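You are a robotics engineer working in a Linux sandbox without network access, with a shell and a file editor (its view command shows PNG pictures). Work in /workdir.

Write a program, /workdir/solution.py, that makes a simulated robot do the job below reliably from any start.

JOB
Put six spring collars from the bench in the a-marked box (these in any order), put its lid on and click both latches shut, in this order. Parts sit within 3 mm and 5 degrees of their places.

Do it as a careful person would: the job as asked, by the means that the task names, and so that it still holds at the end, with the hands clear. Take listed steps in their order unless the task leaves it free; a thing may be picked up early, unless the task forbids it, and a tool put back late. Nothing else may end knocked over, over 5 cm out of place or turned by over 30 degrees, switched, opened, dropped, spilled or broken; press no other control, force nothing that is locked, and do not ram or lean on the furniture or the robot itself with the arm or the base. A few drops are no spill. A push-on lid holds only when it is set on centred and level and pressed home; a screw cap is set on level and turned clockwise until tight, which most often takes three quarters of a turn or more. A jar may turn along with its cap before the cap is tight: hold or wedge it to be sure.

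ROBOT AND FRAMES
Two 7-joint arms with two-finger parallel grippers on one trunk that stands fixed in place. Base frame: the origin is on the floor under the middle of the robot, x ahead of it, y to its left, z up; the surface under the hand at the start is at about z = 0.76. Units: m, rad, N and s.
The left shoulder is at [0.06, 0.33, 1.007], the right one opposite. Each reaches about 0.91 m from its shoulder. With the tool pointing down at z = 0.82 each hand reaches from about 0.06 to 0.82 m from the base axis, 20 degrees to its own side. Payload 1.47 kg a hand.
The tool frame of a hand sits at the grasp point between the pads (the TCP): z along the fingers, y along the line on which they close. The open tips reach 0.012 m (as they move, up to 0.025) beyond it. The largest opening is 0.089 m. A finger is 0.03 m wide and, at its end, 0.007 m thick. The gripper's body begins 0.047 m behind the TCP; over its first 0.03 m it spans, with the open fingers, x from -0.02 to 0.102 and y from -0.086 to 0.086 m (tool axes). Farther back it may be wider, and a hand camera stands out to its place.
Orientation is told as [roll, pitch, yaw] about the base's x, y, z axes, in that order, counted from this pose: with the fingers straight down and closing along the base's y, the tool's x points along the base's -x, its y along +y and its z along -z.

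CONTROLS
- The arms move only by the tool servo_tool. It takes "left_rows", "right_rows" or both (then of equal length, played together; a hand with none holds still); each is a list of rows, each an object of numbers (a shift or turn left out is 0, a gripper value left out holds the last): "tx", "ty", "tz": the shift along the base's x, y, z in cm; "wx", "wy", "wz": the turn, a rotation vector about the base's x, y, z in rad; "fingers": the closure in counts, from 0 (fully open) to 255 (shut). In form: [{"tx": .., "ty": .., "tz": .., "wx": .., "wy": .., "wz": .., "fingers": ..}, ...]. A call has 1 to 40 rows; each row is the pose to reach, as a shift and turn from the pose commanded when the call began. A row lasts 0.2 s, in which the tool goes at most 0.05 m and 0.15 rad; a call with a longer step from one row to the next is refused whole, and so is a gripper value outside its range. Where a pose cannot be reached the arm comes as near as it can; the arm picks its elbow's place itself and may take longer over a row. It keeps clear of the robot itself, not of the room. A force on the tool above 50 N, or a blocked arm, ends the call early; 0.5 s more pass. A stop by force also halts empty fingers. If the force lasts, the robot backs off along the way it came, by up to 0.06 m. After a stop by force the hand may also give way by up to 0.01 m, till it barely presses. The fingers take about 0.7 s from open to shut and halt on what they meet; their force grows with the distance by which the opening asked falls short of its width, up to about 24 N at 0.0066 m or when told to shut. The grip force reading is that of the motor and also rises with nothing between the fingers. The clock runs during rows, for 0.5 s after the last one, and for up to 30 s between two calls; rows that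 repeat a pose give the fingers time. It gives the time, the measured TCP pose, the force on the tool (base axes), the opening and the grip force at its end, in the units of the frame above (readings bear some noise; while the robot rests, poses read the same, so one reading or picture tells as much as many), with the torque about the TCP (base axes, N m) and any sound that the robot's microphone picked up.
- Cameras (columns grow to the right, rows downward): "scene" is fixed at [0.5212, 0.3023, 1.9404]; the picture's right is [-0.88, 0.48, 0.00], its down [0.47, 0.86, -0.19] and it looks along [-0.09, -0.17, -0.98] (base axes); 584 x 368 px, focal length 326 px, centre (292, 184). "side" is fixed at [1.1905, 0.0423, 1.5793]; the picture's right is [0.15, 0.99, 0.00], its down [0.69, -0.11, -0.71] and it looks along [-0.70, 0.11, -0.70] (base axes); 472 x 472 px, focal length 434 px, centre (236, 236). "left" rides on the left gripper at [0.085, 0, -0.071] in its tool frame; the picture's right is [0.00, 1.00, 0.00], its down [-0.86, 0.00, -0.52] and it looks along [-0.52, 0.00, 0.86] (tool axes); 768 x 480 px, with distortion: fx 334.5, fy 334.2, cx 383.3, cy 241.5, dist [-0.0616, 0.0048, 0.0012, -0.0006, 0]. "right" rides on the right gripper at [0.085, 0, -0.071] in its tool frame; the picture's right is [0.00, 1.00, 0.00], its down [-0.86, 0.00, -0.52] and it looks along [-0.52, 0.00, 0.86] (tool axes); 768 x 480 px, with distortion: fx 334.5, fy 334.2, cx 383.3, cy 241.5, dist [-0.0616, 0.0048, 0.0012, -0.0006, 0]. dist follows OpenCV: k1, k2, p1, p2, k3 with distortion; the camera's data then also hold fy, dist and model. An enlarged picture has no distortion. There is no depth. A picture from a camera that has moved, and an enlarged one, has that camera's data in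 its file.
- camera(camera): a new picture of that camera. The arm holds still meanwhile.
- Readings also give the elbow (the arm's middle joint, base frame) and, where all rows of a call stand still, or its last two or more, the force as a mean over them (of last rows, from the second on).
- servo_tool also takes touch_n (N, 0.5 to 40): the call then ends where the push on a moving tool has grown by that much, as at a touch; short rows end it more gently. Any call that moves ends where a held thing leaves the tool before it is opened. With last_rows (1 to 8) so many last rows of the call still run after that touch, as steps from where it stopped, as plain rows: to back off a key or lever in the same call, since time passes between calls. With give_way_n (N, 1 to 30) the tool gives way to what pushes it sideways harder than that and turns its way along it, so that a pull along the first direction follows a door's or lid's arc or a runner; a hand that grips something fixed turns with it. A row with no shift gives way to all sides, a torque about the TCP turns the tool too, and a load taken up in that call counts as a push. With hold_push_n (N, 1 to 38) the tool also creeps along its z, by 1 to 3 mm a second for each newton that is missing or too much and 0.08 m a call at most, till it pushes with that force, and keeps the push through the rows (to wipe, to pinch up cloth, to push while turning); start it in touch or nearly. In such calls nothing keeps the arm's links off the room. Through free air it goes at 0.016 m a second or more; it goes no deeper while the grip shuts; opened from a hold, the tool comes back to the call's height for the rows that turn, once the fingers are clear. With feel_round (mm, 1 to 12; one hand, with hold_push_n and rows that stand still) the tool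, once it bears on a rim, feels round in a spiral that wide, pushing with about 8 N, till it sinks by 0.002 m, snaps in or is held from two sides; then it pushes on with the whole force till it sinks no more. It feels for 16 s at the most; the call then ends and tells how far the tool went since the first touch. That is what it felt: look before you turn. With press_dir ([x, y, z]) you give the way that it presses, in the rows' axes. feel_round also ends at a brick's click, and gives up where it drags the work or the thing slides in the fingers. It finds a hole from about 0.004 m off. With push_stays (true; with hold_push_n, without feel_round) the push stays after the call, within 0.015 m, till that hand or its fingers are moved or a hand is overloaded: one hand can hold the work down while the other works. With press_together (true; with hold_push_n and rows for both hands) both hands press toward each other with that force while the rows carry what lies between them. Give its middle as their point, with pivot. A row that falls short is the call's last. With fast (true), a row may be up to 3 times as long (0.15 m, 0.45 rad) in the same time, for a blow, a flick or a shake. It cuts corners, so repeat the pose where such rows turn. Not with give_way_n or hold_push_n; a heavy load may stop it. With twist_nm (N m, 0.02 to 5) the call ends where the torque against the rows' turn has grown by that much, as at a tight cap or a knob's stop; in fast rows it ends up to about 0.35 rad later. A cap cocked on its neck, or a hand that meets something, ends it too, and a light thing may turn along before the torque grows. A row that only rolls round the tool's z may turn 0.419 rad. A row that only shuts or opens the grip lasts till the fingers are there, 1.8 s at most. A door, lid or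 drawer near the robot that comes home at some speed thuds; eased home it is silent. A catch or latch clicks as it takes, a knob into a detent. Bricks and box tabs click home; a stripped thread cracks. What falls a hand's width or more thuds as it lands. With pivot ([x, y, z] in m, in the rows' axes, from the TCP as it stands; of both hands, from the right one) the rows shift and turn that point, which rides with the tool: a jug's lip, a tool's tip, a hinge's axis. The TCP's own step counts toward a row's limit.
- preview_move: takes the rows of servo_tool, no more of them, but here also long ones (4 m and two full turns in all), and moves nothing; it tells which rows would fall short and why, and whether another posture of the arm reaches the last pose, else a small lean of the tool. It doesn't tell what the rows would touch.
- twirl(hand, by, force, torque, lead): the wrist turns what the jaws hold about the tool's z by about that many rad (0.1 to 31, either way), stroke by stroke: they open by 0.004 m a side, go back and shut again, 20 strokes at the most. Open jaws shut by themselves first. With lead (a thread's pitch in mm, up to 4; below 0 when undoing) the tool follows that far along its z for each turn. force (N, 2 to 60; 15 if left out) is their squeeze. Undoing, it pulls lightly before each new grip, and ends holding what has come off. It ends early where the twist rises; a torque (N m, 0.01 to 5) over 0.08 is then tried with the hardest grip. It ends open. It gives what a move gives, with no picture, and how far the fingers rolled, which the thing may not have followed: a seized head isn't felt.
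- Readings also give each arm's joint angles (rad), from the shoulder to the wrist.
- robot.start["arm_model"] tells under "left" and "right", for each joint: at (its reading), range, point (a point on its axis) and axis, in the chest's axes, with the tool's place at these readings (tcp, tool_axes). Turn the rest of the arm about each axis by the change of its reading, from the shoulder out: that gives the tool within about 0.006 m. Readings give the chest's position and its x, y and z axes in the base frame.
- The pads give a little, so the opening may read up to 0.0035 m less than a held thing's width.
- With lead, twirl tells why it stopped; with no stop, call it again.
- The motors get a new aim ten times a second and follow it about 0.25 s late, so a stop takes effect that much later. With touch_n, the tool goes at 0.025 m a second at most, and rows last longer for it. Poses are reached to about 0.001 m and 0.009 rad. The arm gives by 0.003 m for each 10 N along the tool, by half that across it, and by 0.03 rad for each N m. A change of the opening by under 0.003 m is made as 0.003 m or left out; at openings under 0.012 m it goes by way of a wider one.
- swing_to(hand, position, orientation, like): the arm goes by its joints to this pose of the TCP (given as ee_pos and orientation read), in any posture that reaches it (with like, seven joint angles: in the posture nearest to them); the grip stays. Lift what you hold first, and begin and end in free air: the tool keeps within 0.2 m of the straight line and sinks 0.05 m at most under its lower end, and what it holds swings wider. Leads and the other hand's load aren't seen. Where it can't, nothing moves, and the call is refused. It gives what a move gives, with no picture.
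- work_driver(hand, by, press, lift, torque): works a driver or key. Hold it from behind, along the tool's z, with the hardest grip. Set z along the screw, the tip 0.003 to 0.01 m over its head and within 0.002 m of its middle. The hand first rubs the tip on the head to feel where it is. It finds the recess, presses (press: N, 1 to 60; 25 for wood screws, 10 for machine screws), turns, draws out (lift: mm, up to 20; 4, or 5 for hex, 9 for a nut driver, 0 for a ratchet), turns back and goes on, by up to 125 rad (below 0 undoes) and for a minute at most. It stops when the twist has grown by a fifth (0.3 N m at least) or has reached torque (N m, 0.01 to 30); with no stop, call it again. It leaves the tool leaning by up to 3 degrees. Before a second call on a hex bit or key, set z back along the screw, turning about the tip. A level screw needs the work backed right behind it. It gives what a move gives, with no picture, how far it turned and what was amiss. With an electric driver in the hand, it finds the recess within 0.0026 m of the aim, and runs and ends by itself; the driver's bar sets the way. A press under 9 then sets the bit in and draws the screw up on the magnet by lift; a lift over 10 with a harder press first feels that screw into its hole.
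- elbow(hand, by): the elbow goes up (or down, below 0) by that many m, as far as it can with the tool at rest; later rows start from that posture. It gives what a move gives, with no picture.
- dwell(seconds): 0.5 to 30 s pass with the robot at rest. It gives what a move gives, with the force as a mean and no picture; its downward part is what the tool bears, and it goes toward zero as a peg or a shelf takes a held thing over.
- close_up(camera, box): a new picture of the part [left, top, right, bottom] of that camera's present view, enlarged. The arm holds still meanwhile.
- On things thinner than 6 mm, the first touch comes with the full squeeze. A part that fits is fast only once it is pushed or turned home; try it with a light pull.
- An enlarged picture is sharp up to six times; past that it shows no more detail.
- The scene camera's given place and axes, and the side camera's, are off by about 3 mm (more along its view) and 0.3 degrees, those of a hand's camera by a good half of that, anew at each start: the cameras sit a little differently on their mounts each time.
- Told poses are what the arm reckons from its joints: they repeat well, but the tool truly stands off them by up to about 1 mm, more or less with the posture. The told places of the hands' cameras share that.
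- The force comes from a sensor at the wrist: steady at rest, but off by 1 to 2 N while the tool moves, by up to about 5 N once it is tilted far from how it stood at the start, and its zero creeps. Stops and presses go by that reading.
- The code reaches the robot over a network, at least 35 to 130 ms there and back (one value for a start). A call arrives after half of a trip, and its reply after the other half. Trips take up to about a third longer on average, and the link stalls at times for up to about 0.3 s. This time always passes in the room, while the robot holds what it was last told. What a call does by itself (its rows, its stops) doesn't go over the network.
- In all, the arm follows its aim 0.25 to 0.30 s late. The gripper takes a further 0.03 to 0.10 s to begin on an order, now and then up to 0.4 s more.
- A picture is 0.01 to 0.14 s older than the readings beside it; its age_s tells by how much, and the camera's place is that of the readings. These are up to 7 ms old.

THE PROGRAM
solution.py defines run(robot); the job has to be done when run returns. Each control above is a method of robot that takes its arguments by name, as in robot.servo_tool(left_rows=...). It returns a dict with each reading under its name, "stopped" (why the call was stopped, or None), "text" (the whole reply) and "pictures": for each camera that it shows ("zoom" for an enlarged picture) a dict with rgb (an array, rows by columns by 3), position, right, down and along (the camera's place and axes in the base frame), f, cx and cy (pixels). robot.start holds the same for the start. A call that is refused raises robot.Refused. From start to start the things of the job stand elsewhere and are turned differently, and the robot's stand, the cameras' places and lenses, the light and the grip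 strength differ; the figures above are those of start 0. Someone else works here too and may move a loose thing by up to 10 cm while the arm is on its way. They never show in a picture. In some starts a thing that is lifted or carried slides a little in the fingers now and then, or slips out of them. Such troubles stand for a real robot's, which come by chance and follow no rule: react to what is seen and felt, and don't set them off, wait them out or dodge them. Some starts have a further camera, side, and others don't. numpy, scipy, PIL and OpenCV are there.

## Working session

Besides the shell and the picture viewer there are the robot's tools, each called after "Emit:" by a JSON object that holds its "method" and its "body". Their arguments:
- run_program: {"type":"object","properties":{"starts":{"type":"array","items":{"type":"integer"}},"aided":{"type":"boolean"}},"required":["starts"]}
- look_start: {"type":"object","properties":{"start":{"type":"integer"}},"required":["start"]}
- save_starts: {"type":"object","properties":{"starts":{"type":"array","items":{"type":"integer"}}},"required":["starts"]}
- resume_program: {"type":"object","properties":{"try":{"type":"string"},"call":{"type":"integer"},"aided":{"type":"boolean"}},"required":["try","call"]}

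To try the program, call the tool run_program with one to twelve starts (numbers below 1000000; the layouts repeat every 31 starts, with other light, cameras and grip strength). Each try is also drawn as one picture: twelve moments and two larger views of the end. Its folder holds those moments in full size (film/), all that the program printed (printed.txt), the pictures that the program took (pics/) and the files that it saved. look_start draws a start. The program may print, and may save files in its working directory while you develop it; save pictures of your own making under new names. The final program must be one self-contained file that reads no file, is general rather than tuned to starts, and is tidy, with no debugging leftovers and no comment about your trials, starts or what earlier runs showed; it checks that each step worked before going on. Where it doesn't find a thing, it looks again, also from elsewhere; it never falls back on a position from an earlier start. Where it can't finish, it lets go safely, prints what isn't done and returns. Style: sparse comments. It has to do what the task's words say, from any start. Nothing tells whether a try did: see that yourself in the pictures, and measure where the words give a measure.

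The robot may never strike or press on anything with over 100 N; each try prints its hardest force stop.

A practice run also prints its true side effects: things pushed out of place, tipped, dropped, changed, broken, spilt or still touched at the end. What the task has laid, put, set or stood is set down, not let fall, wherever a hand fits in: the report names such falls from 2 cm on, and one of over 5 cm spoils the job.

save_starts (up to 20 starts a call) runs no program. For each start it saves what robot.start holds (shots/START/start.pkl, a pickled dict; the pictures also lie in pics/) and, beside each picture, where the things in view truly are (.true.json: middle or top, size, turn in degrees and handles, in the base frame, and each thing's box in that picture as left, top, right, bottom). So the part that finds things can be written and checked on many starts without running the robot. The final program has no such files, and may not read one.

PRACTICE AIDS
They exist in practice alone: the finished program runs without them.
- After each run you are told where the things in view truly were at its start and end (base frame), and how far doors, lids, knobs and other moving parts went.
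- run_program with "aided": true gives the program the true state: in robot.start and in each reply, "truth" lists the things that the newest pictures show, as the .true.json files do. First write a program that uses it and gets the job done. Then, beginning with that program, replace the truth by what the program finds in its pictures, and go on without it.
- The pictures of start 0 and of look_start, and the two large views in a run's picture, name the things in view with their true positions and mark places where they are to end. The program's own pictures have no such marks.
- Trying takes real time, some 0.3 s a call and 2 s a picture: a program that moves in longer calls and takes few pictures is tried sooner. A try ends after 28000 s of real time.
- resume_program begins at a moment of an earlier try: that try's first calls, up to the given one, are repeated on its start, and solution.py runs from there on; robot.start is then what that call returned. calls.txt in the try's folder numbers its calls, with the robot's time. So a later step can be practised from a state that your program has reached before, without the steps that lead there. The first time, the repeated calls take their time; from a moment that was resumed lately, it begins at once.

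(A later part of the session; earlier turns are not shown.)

Emit:
{"method": "run_program", "body": {"starts": [283,285,287,289,290,292,294,296,298,300]}}

```text
start 283: the program ran to its end; ended at 457 s after 259 calls; force stops 0; side effects: none; picture: runs/077_start283/film.png
truly, at the start (base frame, m): spring collar middle [0.689, -0.177, 0.771], turned -110.0 degrees; A-marked box top [0.543, 0.105, 0.763], turned -26.0 degrees; spring collar middle [0.65, -0.331, 0.771], turned 6.0 degrees; spring collar middle [0.393, -0.204, 0.771], turned -3.0 degrees; spring collar middle [0.41, -0.11, 0.771], turned 0.0 degrees; spring collar middle [0.539, -0.212, 0.771], turned -2.0 degrees; spring collar middle [0.47, -0.335, 0.771], turned -16.0 degrees; A-marked box middle [0.543, 0.105, 0.848], turned -26.0 degrees; A-marked box lid middle [0.549, 0.443, 0.768], turned 15.0 degrees; A-marked box front latch middle [0.417, 0.167, 0.911], turned to 165.0 degrees (shut 0.0, open 165.0); grey latch tongue middle [0.408, 0.171, 0.904], turned to 0.0 degrees (shut 0.0, open 20.0); collar grip middle [0.373, -0.216, 0.775], turned to -0.0 degrees (shut 0.0, open 40.0); collar grip middle [0.447, -0.343, 0.775], turned to -0.0 degrees (shut 0.0, open 40.0); collar grip middle [0.39, -0.124, 0.775], turned to -0.0 degrees (shut 0.0, open 40.0); collar grip middle [0.519, -0.225, 0.775], turned to -0.0 degrees (shut 0.0, open 40.0); A-marked box rear latch middle [0.669, 0.043, 0.911], turned to 165.0 degrees (shut 0.0, open 165.0)
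truly, at the end (base frame, m): spring collar middle [0.501, 0.116, 0.795], turned -23.0 degrees; spring collar middle [0.585, 0.092, 0.815], turned 158.0 degrees; spring collar middle [0.505, 0.111, 0.816], turned -28.0 degrees; A-marked box middle [0.543, 0.105, 0.848], turned -26.0 degrees; A-marked box lid middle [0.543, 0.106, 0.933], turned -26.0 degrees; red gym shorts middle [0.452, 0.716, 0.79], its own corners (two of the hem, then the upper outer ends) [[0.408, 0.603, 0.785], [0.381, 0.718, 0.761], [0.528, 0.752, 0.762], [0.428, 0.582, 0.767]], the middle of its top edge [0.575, 0.681, 0.776], 19% lying open
truly, parts that move: A-marked box front latch turns from 0 (shut) to 165 (open) degrees: 165 at the start, -0 to 165 on the way, -0 at the end; grey latch tongue turns from 0 (shut) to 20 (open) degrees: 0 at the start, 0 to 0 on the way, 0 at the end; collar grip turns from 0 (shut) to 40 (open) degrees: -0 at the start, -0 to -0 on the way, -0 at the end; collar grip turns from 0 (shut) to 40 (open) degrees: -0 at the start, -0 to -0 on the way, -0 at the end; collar grip turns from 0 (shut) to 40 (open) degrees: -0 at the start, -0 to -0 on the way, -0 at the end; collar grip turns from 0 (shut) to 40 (open) degrees: -0 at the start, -0 to -0 on the way, -0 at the end; A-marked box rear latch turns from 0 (shut) to 165 (open) degrees: 165 at the start, -0 to 165 on the way, -0 at the end; grey latch tongue turns from 0 (shut) to 20 (open) degrees: 0 at the start, 0 to 0 on the way, 0 at the end
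Done.

start 285: the program ran to its end; ended at 488 s after 281 calls; force stops 0; side effects: none; picture: runs/077_start285/film.png
truly, at the start (base frame, m): spring collar middle [0.759, -0.076, 0.771], turned -94.0 degrees; A-marked box top [0.612, 0.207, 0.763], turned 77.0 degrees; spring collar middle [0.447, -0.008, 0.771], turned 0.0 degrees; spring collar middle [0.621, -0.057, 0.771], turned -2.0 degrees; spring collar middle [0.528, -0.241, 0.771], turned 15.0 degrees; spring collar middle [0.441, -0.106, 0.771], turned -1.0 degrees; spring collar middle [0.689, -0.216, 0.771], turned 2.0 degrees; A-marked box middle [0.612, 0.207, 0.848], turned 77.0 degrees; A-marked box lid middle [0.615, 0.545, 0.768], turned -3.0 degrees; collar grip middle [0.421, -0.119, 0.775], turned to -0.0 degrees (shut 0.0, open 40.0); grey latch tongue middle [0.578, 0.061, 0.904], turned to 0.0 degrees (shut 0.0, open 20.0); collar grip middle [0.428, -0.022, 0.775], turned to -0.0 degrees (shut 0.0, open 40.0); A-marked box front latch middle [0.58, 0.07, 0.911], turned to 165.0 degrees (shut 0.0, open 165.0); collar grip middle [0.513, -0.26, 0.775], turned to -0.0 degrees (shut 0.0, open 40.0); collar grip middle [0.601, -0.07, 0.775], turned to -0.0 degrees (shut 0.0, open 40.0); A-marked box rear latch middle [0.644, 0.344, 0.911], turned to 165.0 degrees (shut 0.0, open 165.0)
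truly, at the end (base frame, m): spring collar middle [0.613, 0.161, 0.774], turned 79.0 degrees; spring collar middle [0.612, 0.256, 0.774], turned -100.0 degrees; spring collar middle [0.614, 0.163, 0.795], turned 73.0 degrees; spring collar middle [0.613, 0.258, 0.795], turned -101.0 degrees; spring collar middle [0.612, 0.16, 0.815], turned 79.0 degrees; spring collar middle [0.614, 0.251, 0.816], turned -102.0 degrees; A-marked box middle [0.613, 0.207, 0.848], turned 77.0 degrees; A-marked box lid middle [0.613, 0.207, 0.933], turned 77.0 degrees
truly, parts that move: collar grip turns from 0 (shut) to 40 (open) degrees: -0 at the start, -0 to -0 on the way, -0 at the end; grey latch tongue turns from 0 (shut) to 20 (open) degrees: 0 at the start, 0 to 2.5 on the way, -0 at the end; collar grip turns from 0 (shut) to 40 (open) degrees: -0 at the start, -0 to -0 on the way, -0 at the end; A-marked box front latch turns from 0 (shut) to 165 (open) degrees: 165 at the start, -0 to 165 on the way, -0 at the end; collar grip turns from 0 (shut) to 40 (open) degrees: -0 at the start, -0 to -0 on the way, -0 at the end; collar grip turns from 0 (shut) to 40 (open) degrees: -0 at the start, -0 to -0 on the way, -0 at the end; A-marked box rear latch turns from 0 (shut) to 165 (open) degrees: 165 at the start, -0 to 165 on the way, -0 at the end; grey latch tongue turns from 0 (shut) to 20 (open) degrees: 0 at the start, 0 to 0 on the way, 0 at the end
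Done.

start 287: the program ran to its end; ended at 454 s after 276 calls; force stops 0; side effects: none; picture: runs/077_start287/film.png
truly, at the start (base frame, m): spring collar middle [0.394, -0.006, 0.771], turned 8.0 degrees; A-marked box top [0.518, 0.28, 0.763], turned 89.0 degrees; spring collar middle [0.481, -0.245, 0.771], turned -12.0 degrees; spring collar middle [0.41, -0.114, 0.771], turned 0.0 degrees; spring collar middle [0.565, -0.041, 0.771], turned -3.0 degrees; spring collar middle [0.702, -0.054, 0.771], turned -99.0 degrees; spring collar middle [0.65, -0.248, 0.771], turned -24.0 degrees; A-marked box middle [0.518, 0.28, 0.848], turned 89.0 degrees; A-marked box lid middle [0.474, 0.563, 0.768], turned 6.0 degrees; A-marked box front latch middle [0.515, 0.139, 0.911], turned to 165.0 degrees (shut 0.0, open 165.0); grey latch tongue middle [0.515, 0.129, 0.904], turned to 0.0 degrees (shut 0.0, open 20.0); A-marked box rear latch middle [0.52, 0.42, 0.911], turned to 165.0 degrees (shut 0.0, open 165.0); grey latch tongue middle [0.521, 0.43, 0.904], turned to 0.0 degrees (shut 0.0, open 20.0); collar grip middle [0.39, -0.128, 0.775], turned to -0.0 degrees (shut 0.0, open 40.0); collar grip middle [0.377, -0.023, 0.775], turned to -0.0 degrees (shut 0.0, open 40.0); collar grip middle [0.459, -0.255, 0.775], turned to -0.0 degrees (shut 0.0, open 40.0)
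truly, at the end (base frame, m): spring collar middle [0.526, 0.247, 0.774], turned 88.0 degrees; spring collar middle [0.51, 0.321, 0.774], turned -94.0 degrees; spring collar middle [0.528, 0.244, 0.795], turned 88.0 degrees; spring collar middle [0.514, 0.322, 0.795], turned -90.0 degrees; spring collar middle [0.528, 0.249, 0.816], turned 89.0 degrees; spring collar middle [0.512, 0.321, 0.815], turned -91.0 degrees; A-marked box middle [0.518, 0.28, 0.848], turned 89.0 degrees; A-marked box lid middle [0.519, 0.28, 0.933], turned 89.0 degrees; grey latch tongue middle [0.521, 0.411, 0.943], turned to -0.0 degrees (shut 0.0, open 20.0); A-marked box rear latch middle [0.521, 0.419, 0.933], turned to -0.0 degrees (shut 0.0, open 165.0); grey strap end middle [0.52, 0.321, 0.937], turned to 0.0 degrees (shut 0.0, open 33.0); A-marked box lid handle middle [0.519, 0.28, 0.937], slid to -0.0 (shut 0.0, open 0.022); grey strap end middle [0.518, 0.24, 0.937], turned to 0.0 degrees (shut 0.0, open 33.0); collar grip middle [0.498, 0.34, 0.82], turned to -0.0 degrees (shut 0.0, open 40.0)
truly, parts that move: A-marked box front latch turns from 0 (shut) to 165 (open) degrees: 165 at the start, -0 to 165 on the way, -0 at the end; grey latch tongue turns from 0 (shut) to 20 (open) degrees: 0 at the start, 0 to 0 on the way, 0 at the end; A-marked box rear latch turns from 0 (shut) to 165 (open) degrees: 165 at the start, -0 to 165 on the way, -0 at the end; grey latch tongue turns from 0 (shut) to 20 (open) degrees: 0 at the start, 0 to 0 on the way, 0 at the end; collar grip turns from 0 (shut) to 40 (open) degrees: -0 at the start, -0 to -0 on the way, -0 at the end; collar grip turns from 0 (shut) to 40 (open) degrees: -0 at the start, -0 to -0 on the way, -0 at the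 end; collar grip turns from 0 (shut) to 40 (open) degrees: -0 at the start, -0 to -0 on the way, -0 at the end; grey strap end turns from 0 (shut) to 33 (open) degrees: -0 at the start, -0 to -0 on the way, -0 at the end
Done.

start 289: the program ran to its end; ended at 406 s after 239 calls; force stops 0; side effects: none; picture: runs/077_start289/film.png
truly, at the start (base frame, m): spring collar middle [0.701, -0.185, 0.771], turned -97.0 degrees; A-marked box top [0.49, 0.124, 0.763], turned -97.0 degrees; spring collar middle [0.41, -0.11, 0.771], turned 0.0 degrees; spring collar middle [0.4, -0.213, 0.771], turned -4.0 degrees; spring collar middle [0.567, -0.16, 0.771], turned 1.0 degrees; spring collar middle [0.413, -0.347, 0.771], turned -8.0 degrees; spring collar middle [0.697, -0.313, 0.771], turned 1.0 degrees; A-marked box middle [0.49, 0.124, 0.848], turned -97.0 degrees; A-marked box lid middle [0.589, 0.416, 0.768], turned 177.0 degrees; A-marked box rear latch middle [0.473, -0.015, 0.911], turned to 165.0 degrees (shut 0.0, open 165.0); grey latch tongue middle [0.472, -0.025, 0.904], turned to 0.0 degrees (shut 0.0, open 20.0); A-marked box front latch middle [0.506, 0.264, 0.911], turned to 165.0 degrees (shut 0.0, open 165.0); grey latch tongue middle [0.508, 0.274, 0.904], turned to 0.0 degrees (shut 0.0, open 20.0); collar grip middle [0.39, -0.124, 0.775], turned to -0.0 degrees (shut 0.0, open 40.0); collar grip middle [0.38, -0.226, 0.775], turned to -0.0 degrees (shut 0.0, open 40.0); collar grip middle [0.392, -0.358, 0.775], turned to -0.0 degrees (shut 0.0, open 40.0)
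truly, at the end (base frame, m): spring collar middle [0.49, 0.163, 0.795], turned -97.0 degrees; spring collar middle [0.503, 0.084, 0.816], turned 77.0 degrees; spring collar middle [0.488, 0.16, 0.815], turned -96.0 degrees; A-marked box middle [0.49, 0.124, 0.848], turned -97.0 degrees; A-marked box lid middle [0.49, 0.124, 0.933], turned -97.0 degrees; red gym shorts middle [0.452, 0.716, 0.79], its own corners (two of the hem, then the upper outer ends) [[0.408, 0.603, 0.785], [0.381, 0.718, 0.761], [0.528, 0.752, 0.762], [0.428, 0.582, 0.767]], the middle of its top edge [0.575, 0.681, 0.776], 19% lying open; A-marked box front latch middle [0.507, 0.262, 0.933], turned to -0.0 degrees (shut 0.0, open 165.0); grey latch tongue middle [0.506, 0.254, 0.943], turned to 0.0 degrees (shut 0.0, open 20.0)
truly, parts that move: A-marked box rear latch turns from 0 (shut) to 165 (open) degrees: 165 at the start, -0 to 165 on the way, -0 at the end; grey latch tongue turns from 0 (shut) to 20 (open) degrees: 0 at the start, 0 to 0 on the way, 0 at the end; A-marked box front latch turns from 0 (shut) to 165 (open) degrees: 165 at the start, -0 to 165 on the way, -0 at the end; grey latch tongue turns from 0 (shut) to 20 (open) degrees: 0 at the start, 0 to 0 on the way, 0 at the end; collar grip turns from 0 (shut) to 40 (open) degrees: -0 at the start, -0 to -0 on the way, -0 at the end; collar grip turns from 0 (shut) to 40 (open) degrees: -0 at the start, -0 to -0 on the way, -0 at the end; collar grip turns from 0 (shut) to 40 (open) degrees: -0 at the start, -0 to -0 on the way, -0 at the end; grey strap end turns from 0 (shut) to 33 (open) degrees: -0 at the start, -0 to -0 on the way, 0 at the end
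no clear way for the left hand; trying again
Done.

start 290: the program ran to its end; ended at 554 s after 328 calls; force stops 0; side effects: none; picture: runs/077_start290/film.png
truly, at the start (base frame, m): spring collar middle [0.641, -0.213, 0.771], turned -2.0 degrees; A-marked box top [0.525, 0.23, 0.763], turned 107.0 degrees; spring collar middle [0.403, 0.0, 0.771], turned 9.0 degrees; spring collar middle [0.714, -0.053, 0.771], turned -105.0 degrees; spring collar middle [0.571, -0.06, 0.771], turned -3.0 degrees; spring collar middle [0.41, -0.126, 0.771], turned -8.0 degrees; spring collar middle [0.428, -0.244, 0.771], turned 0.0 degrees; A-marked box middle [0.525, 0.23, 0.848], turned 107.0 degrees; A-marked box lid middle [0.493, 0.568, 0.768], turned 179.0 degrees; A-marked box rear latch middle [0.483, 0.364, 0.911], turned to 165.0 degrees (shut 0.0, open 165.0); grey latch tongue middle [0.48, 0.374, 0.904], turned to 0.0 degrees (shut 0.0, open 20.0); collar grip middle [0.389, -0.137, 0.775], turned to -0.0 degrees (shut 0.0, open 40.0); A-marked box front latch middle [0.567, 0.096, 0.911], turned to 165.0 degrees (shut 0.0, open 165.0); collar grip middle [0.386, -0.017, 0.775], turned to -0.0 degrees (shut 0.0, open 40.0); grey latch tongue middle [0.57, 0.087, 0.904], turned to 0.0 degrees (shut 0.0, open 20.0); collar grip middle [0.408, -0.258, 0.775], turned to -0.0 degrees (shut 0.0, open 40.0)
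truly, at the end (base frame, m): spring collar middle [0.509, 0.263, 0.774], turned -74.0 degrees; spring collar middle [0.546, 0.191, 0.794], turned 110.0 degrees; spring collar middle [0.512, 0.256, 0.795], turned -75.0 degrees; spring collar middle [0.552, 0.189, 0.815], turned 109.0 degrees; spring collar middle [0.511, 0.261, 0.815], turned -75.0 degrees; A-marked box middle [0.526, 0.229, 0.848], turned 107.0 degrees; A-marked box lid middle [0.527, 0.23, 0.933], turned 107.0 degrees; grey latch tongue middle [0.488, 0.355, 0.943], turned to -0.0 degrees (shut 0.0, open 20.0); A-marked box rear latch middle [0.486, 0.362, 0.933], turned to -0.0 degrees (shut 0.0, open 165.0); grey strap end middle [0.516, 0.268, 0.937], turned to 0.0 degrees (shut 0.0, open 33.0)
truly, parts that move: A-marked box rear latch turns from 0 (shut) to 165 (open) degrees: 165 at the start, -0 to 165 on the way, -0 at the end; grey latch tongue turns from 0 (shut) to 20 (open) degrees: 0 at the start, 0 to 0 on the way, 0 at the end; collar grip turns from 0 (shut) to 40 (open) degrees: -0 at the start, -0 to -0 on the way, -0 at the end; A-marked box front latch turns from 0 (shut) to 165 (open) degrees: 165 at the start, -0 to 165 on the way, -0 at the end; collar grip turns from 0 (shut) to 40 (open) degrees: -0 at the start, -0 to -0 on the way, -0 at the end; grey latch tongue turns from 0 (shut) to 20 (open) degrees: 0 at the start, 0 to 0 on the way, 0 at the end; collar grip turns from 0 (shut) to 40 (open) degrees: -0 at the start, -0 to -0 on the way, -0 at the end; collar grip turns from 0 (shut) to 40 (open) degrees: -0 at the start, -0 to -0 on the way, -0 at the end
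the lid does not lie level on the box; trying again
Done.

start 292: the program ran to its end; ended at 581 s after 350 calls; force stops 0; side effects: none; picture: runs/077_start292/film.png
truly, at the start (base frame, m): spring collar middle [0.504, -0.368, 0.771], turned 4.0 degrees; A-marked box top [0.595, 0.048, 0.763], turned -87.0 degrees; spring collar middle [0.781, -0.395, 0.771], turned 1.0 degrees; spring collar middle [0.653, -0.269, 0.771], turned -3.0 degrees; spring collar middle [0.823, -0.15, 0.771], turned -62.0 degrees; spring collar middle [0.49, -0.256, 0.771], turned -6.0 degrees; spring collar middle [0.532, -0.159, 0.771], turned 0.0 degrees; A-marked box middle [0.595, 0.048, 0.848], turned -87.0 degrees; A-marked box lid middle [0.592, 0.36, 0.768], turned 2.0 degrees; A-marked box front latch middle [0.587, 0.188, 0.911], turned to 165.0 degrees (shut 0.0, open 165.0); grey latch tongue middle [0.587, 0.198, 0.904], turned to 0.0 degrees (shut 0.0, open 20.0); collar grip middle [0.469, -0.268, 0.775], turned to -0.0 degrees (shut 0.0, open 40.0); collar grip middle [0.486, -0.383, 0.775], turned to -0.0 degrees (shut 0.0, open 40.0); grey latch tongue middle [0.603, -0.103, 0.904], turned to 0.0 degrees (shut 0.0, open 20.0); A-marked box rear latch middle [0.603, -0.093, 0.911], turned to 165.0 degrees (shut 0.0, open 165.0); collar grip middle [0.512, -0.173, 0.775], turned to -0.0 degrees (shut 0.0, open 40.0)
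truly, at the end (base frame, m): spring collar middle [0.583, 0.087, 0.774], turned -87.0 degrees; spring collar middle [0.61, 0.006, 0.795], turned 92.0 degrees; spring collar middle [0.584, 0.087, 0.795], turned -83.0 degrees; spring collar middle [0.607, 0.001, 0.815], turned 97.0 degrees; spring collar middle [0.584, 0.089, 0.815], turned -86.0 degrees; A-marked box middle [0.594, 0.046, 0.848], turned -87.0 degrees; A-marked box lid middle [0.595, 0.046, 0.933], turned -87.0 degrees
truly, parts that move: A-marked box front latch turns from 0 (shut) to 165 (open) degrees: 165 at the start, -0 to 165 on the way, -0 at the end; grey latch tongue turns from 0 (shut) to 20 (open) degrees: 0 at the start, 0 to 0 on the way, 0 at the end; collar grip turns from 0 (shut) to 40 (open) degrees: -0 at the start, -0 to -0 on the way, -0 at the end; collar grip turns from 0 (shut) to 40 (open) degrees: -0 at the start, -0 to -0 on the way, -0 at the end; grey latch tongue turns from 0 (shut) to 20 (open) degrees: 0 at the start, 0 to 0 on the way, 0 at the end; A-marked box rear latch turns from 0 (shut) to 165 (open) degrees: 165 at the start, -0 to 165 on the way, -0 at the end; collar grip turns from 0 (shut) to 40 (open) degrees: -0 at the start, -0 to -0 on the way, -0 at the end; collar grip turns from 0 (shut) to 40 (open) degrees: -0 at the start, -0 to -0 on the way, -0 at the end
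the lid slipped from the fingers; trying again
the lid slipped from the fingers; trying again
Done.

start 294: the program ran to its end; ended at 574 s after 319 calls; force stops 0; side effects: none; picture: runs/077_start294/film.png
truly, at the start (base frame, m): spring collar middle [0.443, -0.286, 0.771], turned 25.0 degrees; A-marked box top [0.531, 0.208, 0.763], turned 163.0 degrees; spring collar middle [0.41, -0.06, 0.771], turned 0.0 degrees; spring collar middle [0.726, -0.091, 0.771], turned -78.0 degrees; spring collar middle [0.57, -0.15, 0.771], turned 0.0 degrees; spring collar middle [0.678, -0.276, 0.771], turned -14.0 degrees; spring collar middle [0.41, -0.154, 0.771], turned -12.0 degrees; A-marked box middle [0.531, 0.208, 0.848], turned 163.0 degrees; A-marked box lid middle [0.516, 0.517, 0.768], turned 3.0 degrees; A-marked box rear latch middle [0.396, 0.249, 0.911], turned to 165.0 degrees (shut 0.0, open 165.0); grey latch tongue middle [0.387, 0.252, 0.904], turned to 0.0 degrees (shut 0.0, open 20.0); collar grip middle [0.388, -0.163, 0.775], turned to -0.0 degrees (shut 0.0, open 40.0); collar grip middle [0.39, -0.074, 0.775], turned to -0.0 degrees (shut 0.0, open 40.0); collar grip middle [0.55, -0.164, 0.775], turned to -0.0 degrees (shut 0.0, open 40.0); collar grip middle [0.431, -0.307, 0.775], turned to -0.0 degrees (shut 0.0, open 40.0); A-marked box front latch middle [0.665, 0.168, 0.911], turned to 165.0 degrees (shut 0.0, open 165.0)
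truly, at the end (base frame, m): spring collar middle [0.572, 0.202, 0.774], turned 164.0 degrees; A-marked box top [0.53, 0.209, 0.763], turned 162.0 degrees; spring collar middle [0.478, 0.214, 0.774], turned -14.0 degrees; spring collar middle [0.49, 0.214, 0.795], turned -17.0 degrees; spring collar middle [0.576, 0.203, 0.816], turned 164.0 degrees; spring collar middle [0.482, 0.215, 0.815], turned -17.0 degrees; A-marked box middle [0.53, 0.209, 0.848], turned 162.0 degrees; A-marked box lid middle [0.53, 0.209, 0.933], turned -18.0 degrees; grey latch tongue middle [0.405, 0.249, 0.943], turned to -0.0 degrees (shut 0.0, open 20.0); A-marked box rear latch middle [0.398, 0.251, 0.933], turned to -0.0 degrees (shut 0.0, open 165.0); red gym shorts middle [0.452, 0.766, 0.79], its own corners (two of the hem, then the upper outer ends) [[0.408, 0.654, 0.785], [0.381, 0.768, 0.761], [0.528, 0.802, 0.762], [0.428, 0.632, 0.767]], the middle of its top edge [0.575, 0.732, 0.776], 19% lying open; grey strap end middle [0.492, 0.221, 0.937], turned to 0.0 degrees (shut 0.0, open 33.0)
truly, parts that move: A-marked box rear latch turns from 0 (shut) to 165 (open) degrees: 165 at the start, -0 to 165 on the way, -0 at the end; grey latch tongue turns from 0 (shut) to 20 (open) degrees: 0 at the start, 0 to 1 on the way, -0 at the end; collar grip turns from 0 (shut) to 40 (open) degrees: -0 at the start, -0 to -0 on the way, -0 at the end; collar grip turns from 0 (shut) to 40 (open) degrees: -0 at the start, -0 to -0 on the way, -0 at the end; collar grip turns from 0 (shut) to 40 (open) degrees: -0 at the start, -0 to -0 on the way, -0 at the end; collar grip turns from 0 (shut) to 40 (open) degrees: -0 at the start, -0 to -0 on the way, -0 at the end; A-marked box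 front latch turns from 0 (shut) to 165 (open) degrees: 165 at the start, -0 to 165 on the way, -0 at the end; grey latch tongue turns from 0 (shut) to 20 (open) degrees: 0 at the start, 0 to 0 on the way, 0 at the end
Done.

start 296: the program ran to its end; ended at 506 s after 304 calls; force stops 0; side effects: none; picture: runs/077_start296/film.png
truly, at the start (base frame, m): spring collar middle [0.57, -0.2, 0.771], turned 0.0 degrees; A-marked box top [0.577, 0.131, 0.763], turned 32.0 degrees; spring collar middle [0.453, -0.329, 0.771], turned -20.0 degrees; spring collar middle [0.712, -0.118, 0.771], turned -89.0 degrees; spring collar middle [0.427, -0.214, 0.771], turned -2.0 degrees; spring collar middle [0.714, -0.333, 0.771], turned 5.0 degrees; spring collar middle [0.417, -0.109, 0.771], turned -7.0 degrees; A-marked box middle [0.577, 0.131, 0.848], turned 32.0 degrees; A-marked box lid middle [0.49, 0.417, 0.768], turned 4.0 degrees; A-marked box front latch middle [0.457, 0.057, 0.911], turned to 165.0 degrees (shut 0.0, open 165.0); grey latch tongue middle [0.449, 0.052, 0.904], turned to 0.0 degrees (shut 0.0, open 20.0); collar grip middle [0.408, -0.228, 0.775], turned to -0.0 degrees (shut 0.0, open 40.0); collar grip middle [0.43, -0.335, 0.775], turned to -0.0 degrees (shut 0.0, open 40.0); collar grip middle [0.396, -0.121, 0.775], turned to -0.0 degrees (shut 0.0, open 40.0); collar grip middle [0.55, -0.214, 0.775], turned to -0.0 degrees (shut 0.0, open 40.0); A-marked box rear latch middle [0.696, 0.205, 0.911], turned to 165.0 degrees (shut 0.0, open 165.0)
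truly, at the end (base frame, m): spring collar middle [0.547, 0.1, 0.774], turned 34.0 degrees; A-marked box top [0.578, 0.131, 0.763], turned 32.0 degrees; spring collar middle [0.548, 0.098, 0.795], turned 35.0 degrees; spring collar middle [0.61, 0.163, 0.795], turned -145.0 degrees; spring collar middle [0.546, 0.099, 0.816], turned 36.0 degrees; spring collar middle [0.61, 0.161, 0.816], turned -144.0 degrees; A-marked box middle [0.578, 0.131, 0.848], turned 32.0 degrees; A-marked box lid middle [0.579, 0.13, 0.933], turned 32.0 degrees; red gym shorts middle [0.452, 0.716, 0.79], its own corners (two of the hem, then the upper outer ends) [[0.408, 0.603, 0.785], [0.381, 0.718, 0.761], [0.528, 0.752, 0.762], [0.428, 0.582, 0.767]], the middle of its top edge [0.575, 0.681, 0.776], 19% lying open
truly, parts that move: A-marked box front latch turns from 0 (shut) to 165 (open) degrees: 165 at the start, -0 to 165 on the way, -0 at the end; grey latch tongue turns from 0 (shut) to 20 (open) degrees: 0 at the start, 0 to 1.8 on the way, -0 at the end; collar grip turns from 0 (shut) to 40 (open) degrees: -0 at the start, -0 to -0 on the way, -0 at the end; collar grip turns from 0 (shut) to 40 (open) degrees: -0 at the start, -0 to -0 on the way, -0 at the end; collar grip turns from 0 (shut) to 40 (open) degrees: -0 at the start, -0 to -0 on the way, -0 at the end; collar grip turns from 0 (shut) to 40 (open) degrees: -0 at the start, -0 to -0 on the way, -0 at the end; A-marked box rear latch turns from 0 (shut) to 165 (open) degrees: 165 at the start, -0 to 165 on the way, -0 at the end; grey latch tongue turns from 0 (shut) to 20 (open) degrees: 0 at the start, 0 to 0 on the way, 0 at the end
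Done.

start 298: the program ran to its end; ended at 735 s after 440 calls; force stops 0; side effects: none; picture: runs/077_start298/film.png
truly, at the start (base frame, m): spring collar middle [0.709, -0.008, 0.771], turned -76.0 degrees; A-marked box top [0.534, 0.289, 0.763], turned 145.0 degrees; spring collar middle [0.472, -0.184, 0.771], turned 4.0 degrees; spring collar middle [0.563, 0.04, 0.771], turned -20.0 degrees; spring collar middle [0.399, 0.044, 0.771], turned 3.0 degrees; spring collar middle [0.401, -0.055, 0.771], turned -9.0 degrees; spring collar middle [0.692, -0.17, 0.771], turned 12.0 degrees; A-marked box middle [0.534, 0.289, 0.848], turned 145.0 degrees; A-marked box lid middle [0.477, 0.585, 0.768], turned -4.0 degrees; A-marked box rear latch middle [0.418, 0.369, 0.911], turned to 165.0 degrees (shut 0.0, open 165.0); grey latch tongue middle [0.41, 0.374, 0.904], turned to 0.0 degrees (shut 0.0, open 20.0); collar grip middle [0.379, -0.066, 0.775], turned to -0.0 degrees (shut 0.0, open 40.0); collar grip middle [0.38, 0.029, 0.775], turned to -0.0 degrees (shut 0.0, open 40.0); collar grip middle [0.54, 0.033, 0.775], turned to -0.0 degrees (shut 0.0, open 40.0); collar grip middle [0.454, -0.2, 0.775], turned to -0.0 degrees (shut 0.0, open 40.0); A-marked box front latch middle [0.65, 0.209, 0.911], turned to 165.0 degrees (shut 0.0, open 165.0)
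truly, at the end (base frame, m): spring collar middle [0.49, 0.301, 0.774], turned -35.0 degrees; spring collar middle [0.496, 0.299, 0.795], turned -39.0 degrees; spring collar middle [0.578, 0.267, 0.816], turned 147.0 degrees; spring collar middle [0.492, 0.304, 0.815], turned -31.0 degrees; A-marked box middle [0.535, 0.288, 0.848], turned 145.0 degrees; A-marked box lid middle [0.535, 0.287, 0.933], turned -35.0 degrees; grey latch tongue middle [0.427, 0.362, 0.943], turned to -0.0 degrees (shut 0.0, open 20.0); A-marked box rear latch middle [0.421, 0.367, 0.933], turned to -0.0 degrees (shut 0.0, open 165.0); grey strap end middle [0.502, 0.31, 0.937], turned to 0.0 degrees (shut 0.0, open 33.0); A-marked box lid handle middle [0.535, 0.287, 0.937], slid to -0.0 (shut 0.0, open 0.022)
truly, parts that move: A-marked box rear latch turns from 0 (shut) to 165 (open) degrees: 165 at the start, -0 to 165 on the way, -0 at the end; grey latch tongue turns from 0 (shut) to 20 (open) degrees: 0 at the start, 0 to 1.6 on the way, -0 at the end; collar grip turns from 0 (shut) to 40 (open) degrees: -0 at the start, -0 to -0 on the way, -0 at the end; collar grip turns from 0 (shut) to 40 (open) degrees: -0 at the start, -0 to -0 on the way, -0 at the end; collar grip turns from 0 (shut) to 40 (open) degrees: -0 at the start, -0 to -0 on the way, -0 at the end; collar grip turns from 0 (shut) to 40 (open) degrees: -0 at the start, -0 to -0 on the way, -0 at the end; A-marked box front latch turns from 0 (shut) to 165 (open) degrees: 165 at the start, -0 to 165 on the way, -0 at the end; grey latch tongue turns from 0 (shut) to 20 (open) degrees: 0 at the start, 0 to 0 on the way, 0 at the end
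the lid slipped from the fingers; trying again
the lid slipped from the fingers; trying again
the lid has to be laid flat and in easy reach first; trying again
the lid slipped from the fingers; trying again
the right hand was held up on its way; trying again
Done.

start 300: the program ran to its end; ended at 432 s after 245 calls; force stops 0; side effects: none; picture: runs/077_start300/film.png
truly, at the start (base frame, m): spring collar middle [0.358, -0.157, 0.771], turned 5.0 degrees; A-marked box top [0.494, 0.109, 0.763], turned -153.0 degrees; spring collar middle [0.659, -0.21, 0.771], turned -104.0 degrees; spring collar middle [0.351, -0.386, 0.771], turned -11.0 degrees; spring collar middle [0.372, -0.267, 0.771], turned -6.0 degrees; spring collar middle [0.522, -0.229, 0.771], turned -1.0 degrees; spring collar middle [0.595, -0.371, 0.771], turned -15.0 degrees; A-marked box middle [0.494, 0.109, 0.848], turned -153.0 degrees; A-marked box lid middle [0.492, 0.418, 0.768], turned 178.0 degrees; A-marked box rear latch middle [0.369, 0.045, 0.911], turned to 165.0 degrees (shut 0.0, open 165.0); grey latch tongue middle [0.36, 0.04, 0.904], turned to 0.0 degrees (shut 0.0, open 20.0); collar grip middle [0.351, -0.278, 0.775], turned to -0.0 degrees (shut 0.0, open 40.0); A-marked box front latch middle [0.619, 0.173, 0.911], turned to 165.0 degrees (shut 0.0, open 165.0); collar grip middle [0.34, -0.172, 0.775], turned to -0.0 degrees (shut 0.0, open 40.0); grey latch tongue middle [0.628, 0.177, 0.904], turned to 0.0 degrees (shut 0.0, open 20.0); collar grip middle [0.502, -0.242, 0.775], turned to -0.0 degrees (shut 0.0, open 40.0)
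truly, at the end (base frame, m): spring collar middle [0.462, 0.078, 0.774], turned 32.0 degrees; spring collar middle [0.463, 0.079, 0.795], turned 30.0 degrees; spring collar middle [0.466, 0.075, 0.816], turned 22.0 degrees; spring collar middle [0.526, 0.132, 0.816], turned -152.0 degrees; A-marked box middle [0.496, 0.108, 0.848], turned -153.0 degrees; A-marked box lid middle [0.496, 0.107, 0.933], turned -153.0 degrees; red gym shorts middle [0.402, 0.666, 0.79], its own corners (two of the hem, then the upper outer ends) [[0.358, 0.554, 0.785], [0.331, 0.668, 0.761], [0.478, 0.702, 0.762], [0.378, 0.532, 0.767]], the middle of its top edge [0.525, 0.631, 0.776], 19% lying open
truly, parts that move: A-marked box rear latch turns from 0 (shut) to 165 (open) degrees: 165 at the start, -0 to 165 on the way, -0 at the end; grey latch tongue turns from 0 (shut) to 20 (open) degrees: 0 at the start, 0 to 0 on the way, 0 at the end; collar grip turns from 0 (shut) to 40 (open) degrees: -0 at the start, -0 to -0 on the way, -0 at the end; A-marked box front latch turns from 0 (shut) to 165 (open) degrees: 165 at the start, -0 to 165 on the way, -0 at the end; collar grip turns from 0 (shut) to 40 (open) degrees: -0 at the start, -0 to -0 on the way, -0 at the end; grey latch tongue turns from 0 (shut) to 20 (open) degrees: 0 at the start, 0 to 0 on the way, 0 at the end; collar grip turns from 0 (shut) to 40 (open) degrees: -0 at the start, -0 to -0 on the way, -0 at the end; collar grip turns from 0 (shut) to 40 (open) degrees: -0 at the start, -0 to -0 on the way, -0 at the end
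Done.
```

```bash
cd /workdir && cmp solution.py /tmp/solution_073.py && echo identical; ls runs/077_start298 runs/077_start298/film; cat mont.py | head -30; for d in runs/077_*; do echo "== $d"; cat $d/printed.txt; done
```

```text
identical
runs/077_start298:
calls.txt
film
film.png
pics
printed.txt
solution.py

runs/077_start298/film:
00_0s.png
01_25s.png
02_68s.png
03_100s.png
04_142s.png
05_181s.png
06_261s.png
07_315s.png
08_392s.png
09_475s.png
10_658s.png
11_735s.png
import pickle,sys,cv2,numpy as np
cam=sys.argv[1]; ids=[int(a) for a in sys.argv[3:]]; ncol=int(sys.argv[2])
ims=[]
for i in ids:
    s=pickle.load(open(f'shots/{i}/start.pkl','rb'))
    im=s['pictures'][cam]['rgb'][:,:,::-1].copy()
    cv2.putText(im,str(i),(5,25),0,0.9,(0,255,255),2)
    ims.append(im)
while len(ims)%ncol: ims.append(ims[0]*0)
cv2.imwrite('/tmp/m.png',np.vstack([np.hstack(ims[k:k+ncol]) for k in range(0,len(ims),ncol)]))
== runs/077_start283
Done.
== runs/077_start285
Done.
== runs/077_start287
Done.
== runs/077_start289
no clear way for the left hand; trying again
Done.
== runs/077_start290
the lid does not lie level on the box; trying again
Done.
== runs/077_start292
the lid slipped from the fingers; trying again
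the lid slipped from the fingers; trying again
Done.
== runs/077_start294
Done.
== runs/077_start296
Done.
== runs/077_start298
the lid slipped from the fingers; trying again
the lid slipped from the fingers; trying again
the lid has to be laid flat and in easy reach first; trying again
the lid slipped from the fingers; trying again
the right hand was held up on its way; trying again
Done.
== runs/077_start300
Done.
```

View /workdir/runs/077_start298/film.png

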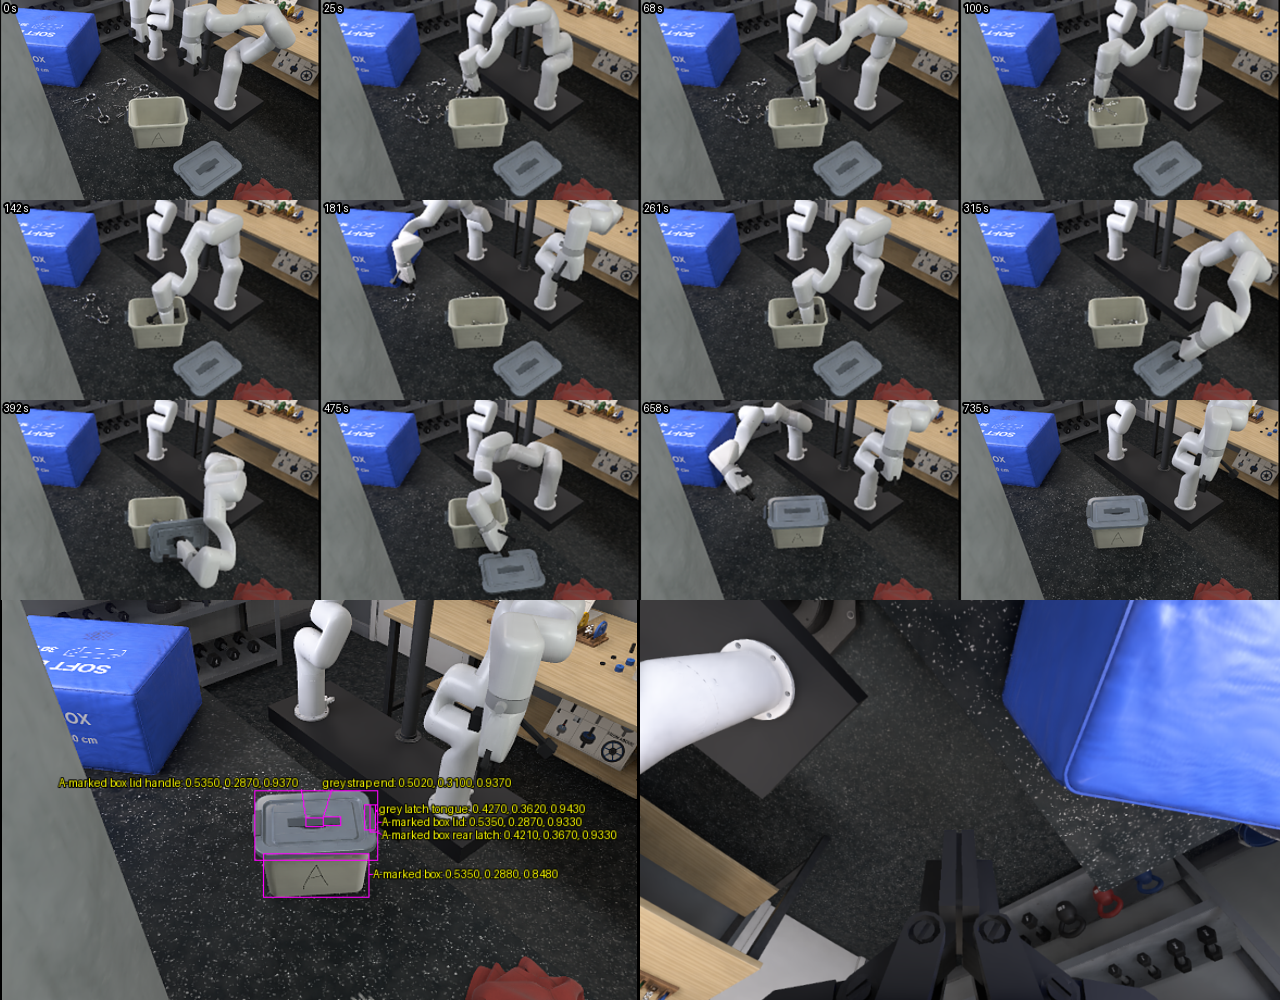

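```bash
cd /workdir && python3 - <<'E'
import cv2,glob,numpy as np
ims=[]
for d in sorted(glob.glob('runs/077_*')):
    f=sorted(glob.glob(d+'/film/11_*'))[0]
    im=cv2.imread(f); im=cv2.resize(im,(560,350))
    cv2.putText(im,d[-3:],(5,28),0,0.9,(0,255,255),2); ims.append(im)
while len(ims)%3: ims.append(ims[0]*0)
cv2.imwrite('/tmp/ends077.png',np.vstack([np.hstack(ims[k:k+3]) for k in range(0,len(ims),3)]))
E
head -5 runs/077_start298/calls.txt | cut -c1-250; grep -n -i "stop\|thud\|block\|left the" runs/077_start298/calls.txt | cut -c1-220 | tail -40; grep -n "held up" -B22 -A6 solution.py | sed -n 1,90p
```

```text
1 5.0 s preview_move
2 8.9 s servo_tool
3 9.0 s preview_move
4 11.4 s servo_tool
5 11.5 s camera
550-        return reply
551-
552-    def previews(self, poses):
553-        keep = np.unique(np.linspace(0, len(poses) - 1, min(len(poses), 30)).round().astype(int))
554-        reply = self.robot.preview_move(**{f'{self.side}_rows': self.rows([poses[k] for k in keep])})
555-        return 'fall short' not in reply['text']
556-
557-    def follow(self, poses, gap=None, **options):
558-        """Plays the poses; True if all were reached, False if a touch ended it."""
559-        while poses:
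560-            here, part = self.pose, []
561-            for pose in poses:
562-                steps = between(part[-1] if part else here, pose, 0.046)
563-                if part and (len(part) + len(steps) > 40 or Rotation.from_matrix(pose.R @ here.R.T).magnitude() > 2.6):
564-                    break
565-                part, poses = part + steps, poses[1:]
566-            reply = self.servo(self.rows(part, gap), **options)
567-            if not reply['stopped'] and not options and 0.005 < np.linalg.norm(self.pose.p - part[-1].p) < 0.03:
568-                reply = self.servo(self.rows(between(self.pose, part[-1], 0.01), gap), **options)
569-            if reply['stopped'] and 'touch_n' in options:
570-                return False
571-            if reply['stopped'] or np.linalg.norm(self.pose.p - part[-1].p) > 0.012:
572:                raise Hitch(f'the {self.side} hand was held up on its way')
573-        return True
574-
575-    def move(self, pose, step=0.04, **options):
576-        return self.follow(between(self.pose, pose, step), **options)
577-
578-    def touch(self, pose, force, step=0.002):
```

View /tmp/ends077.png

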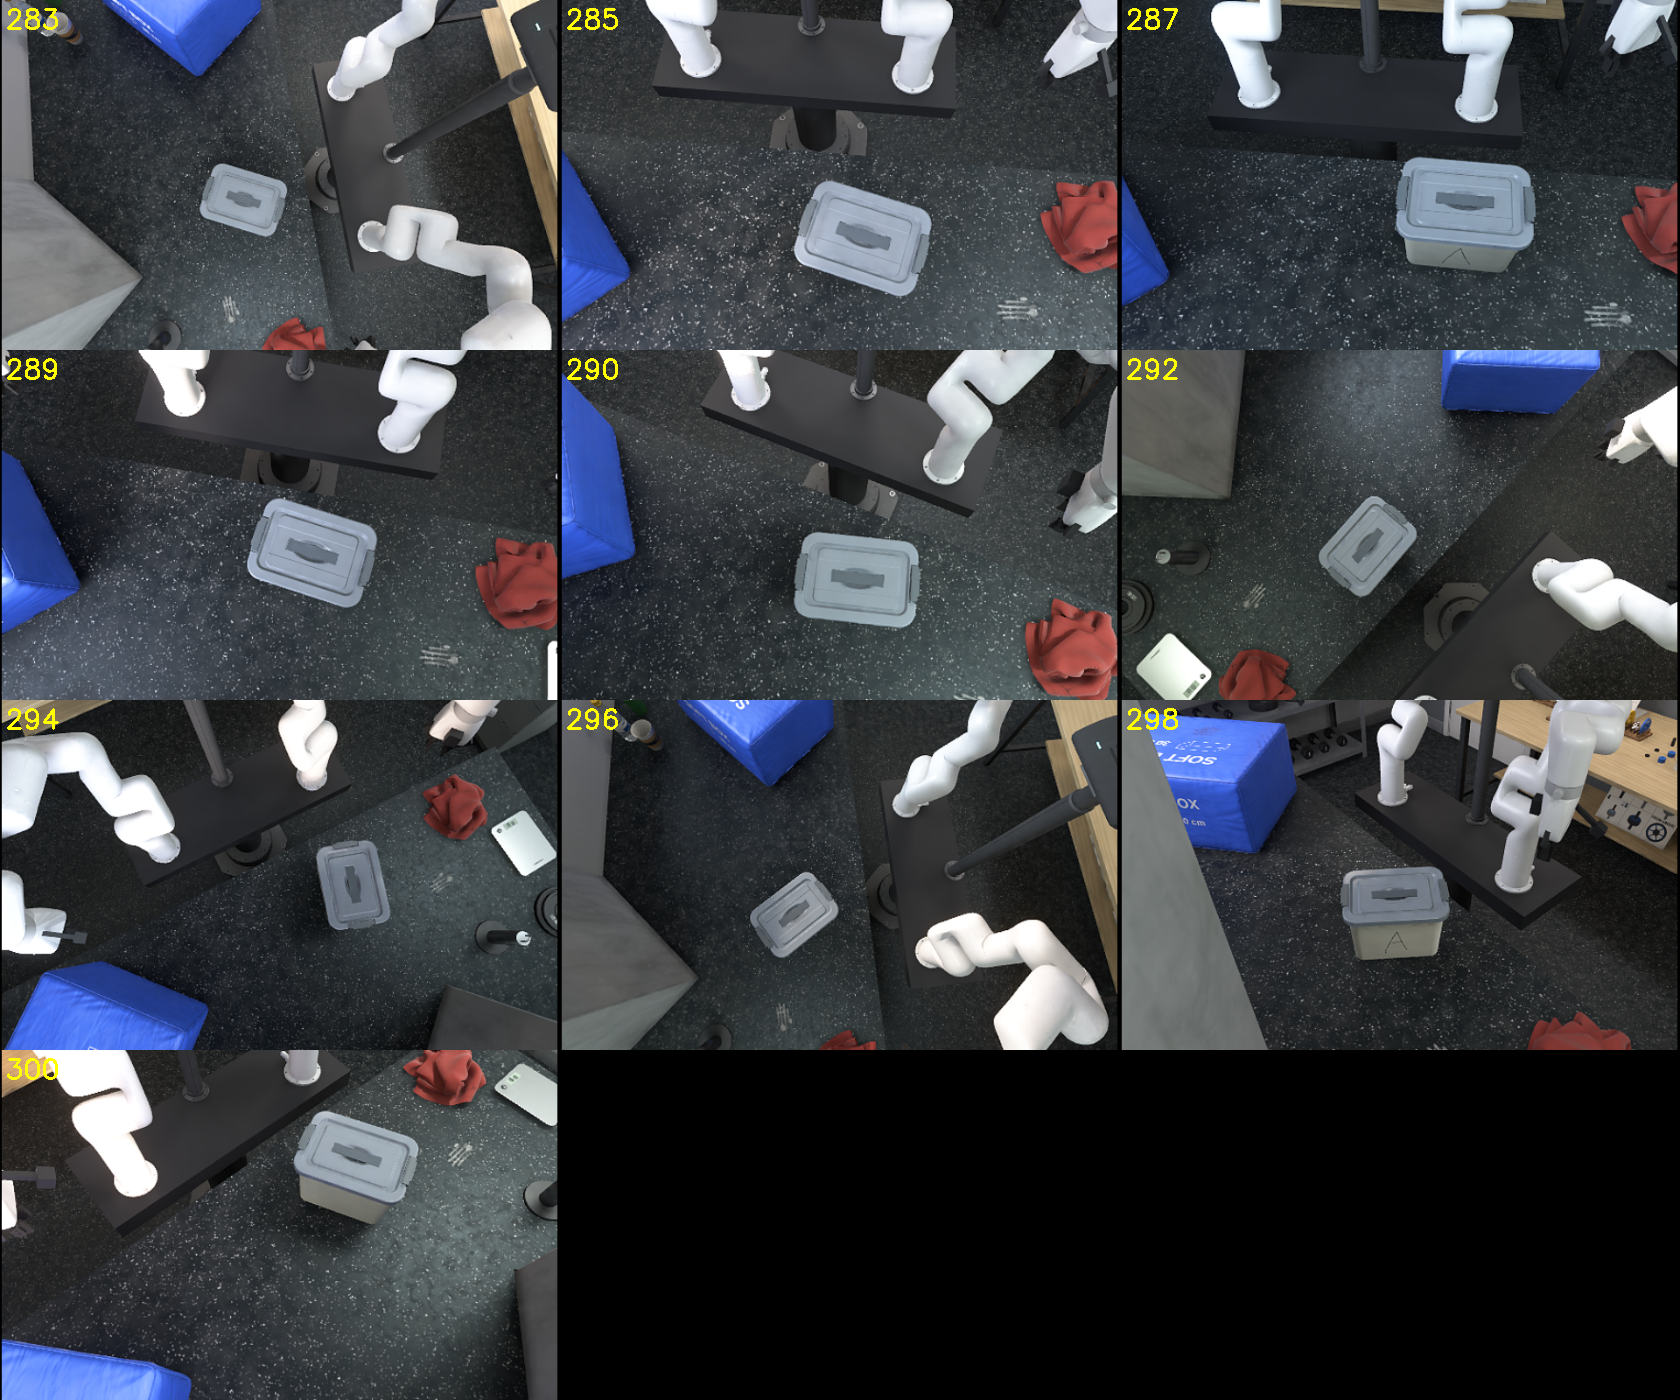

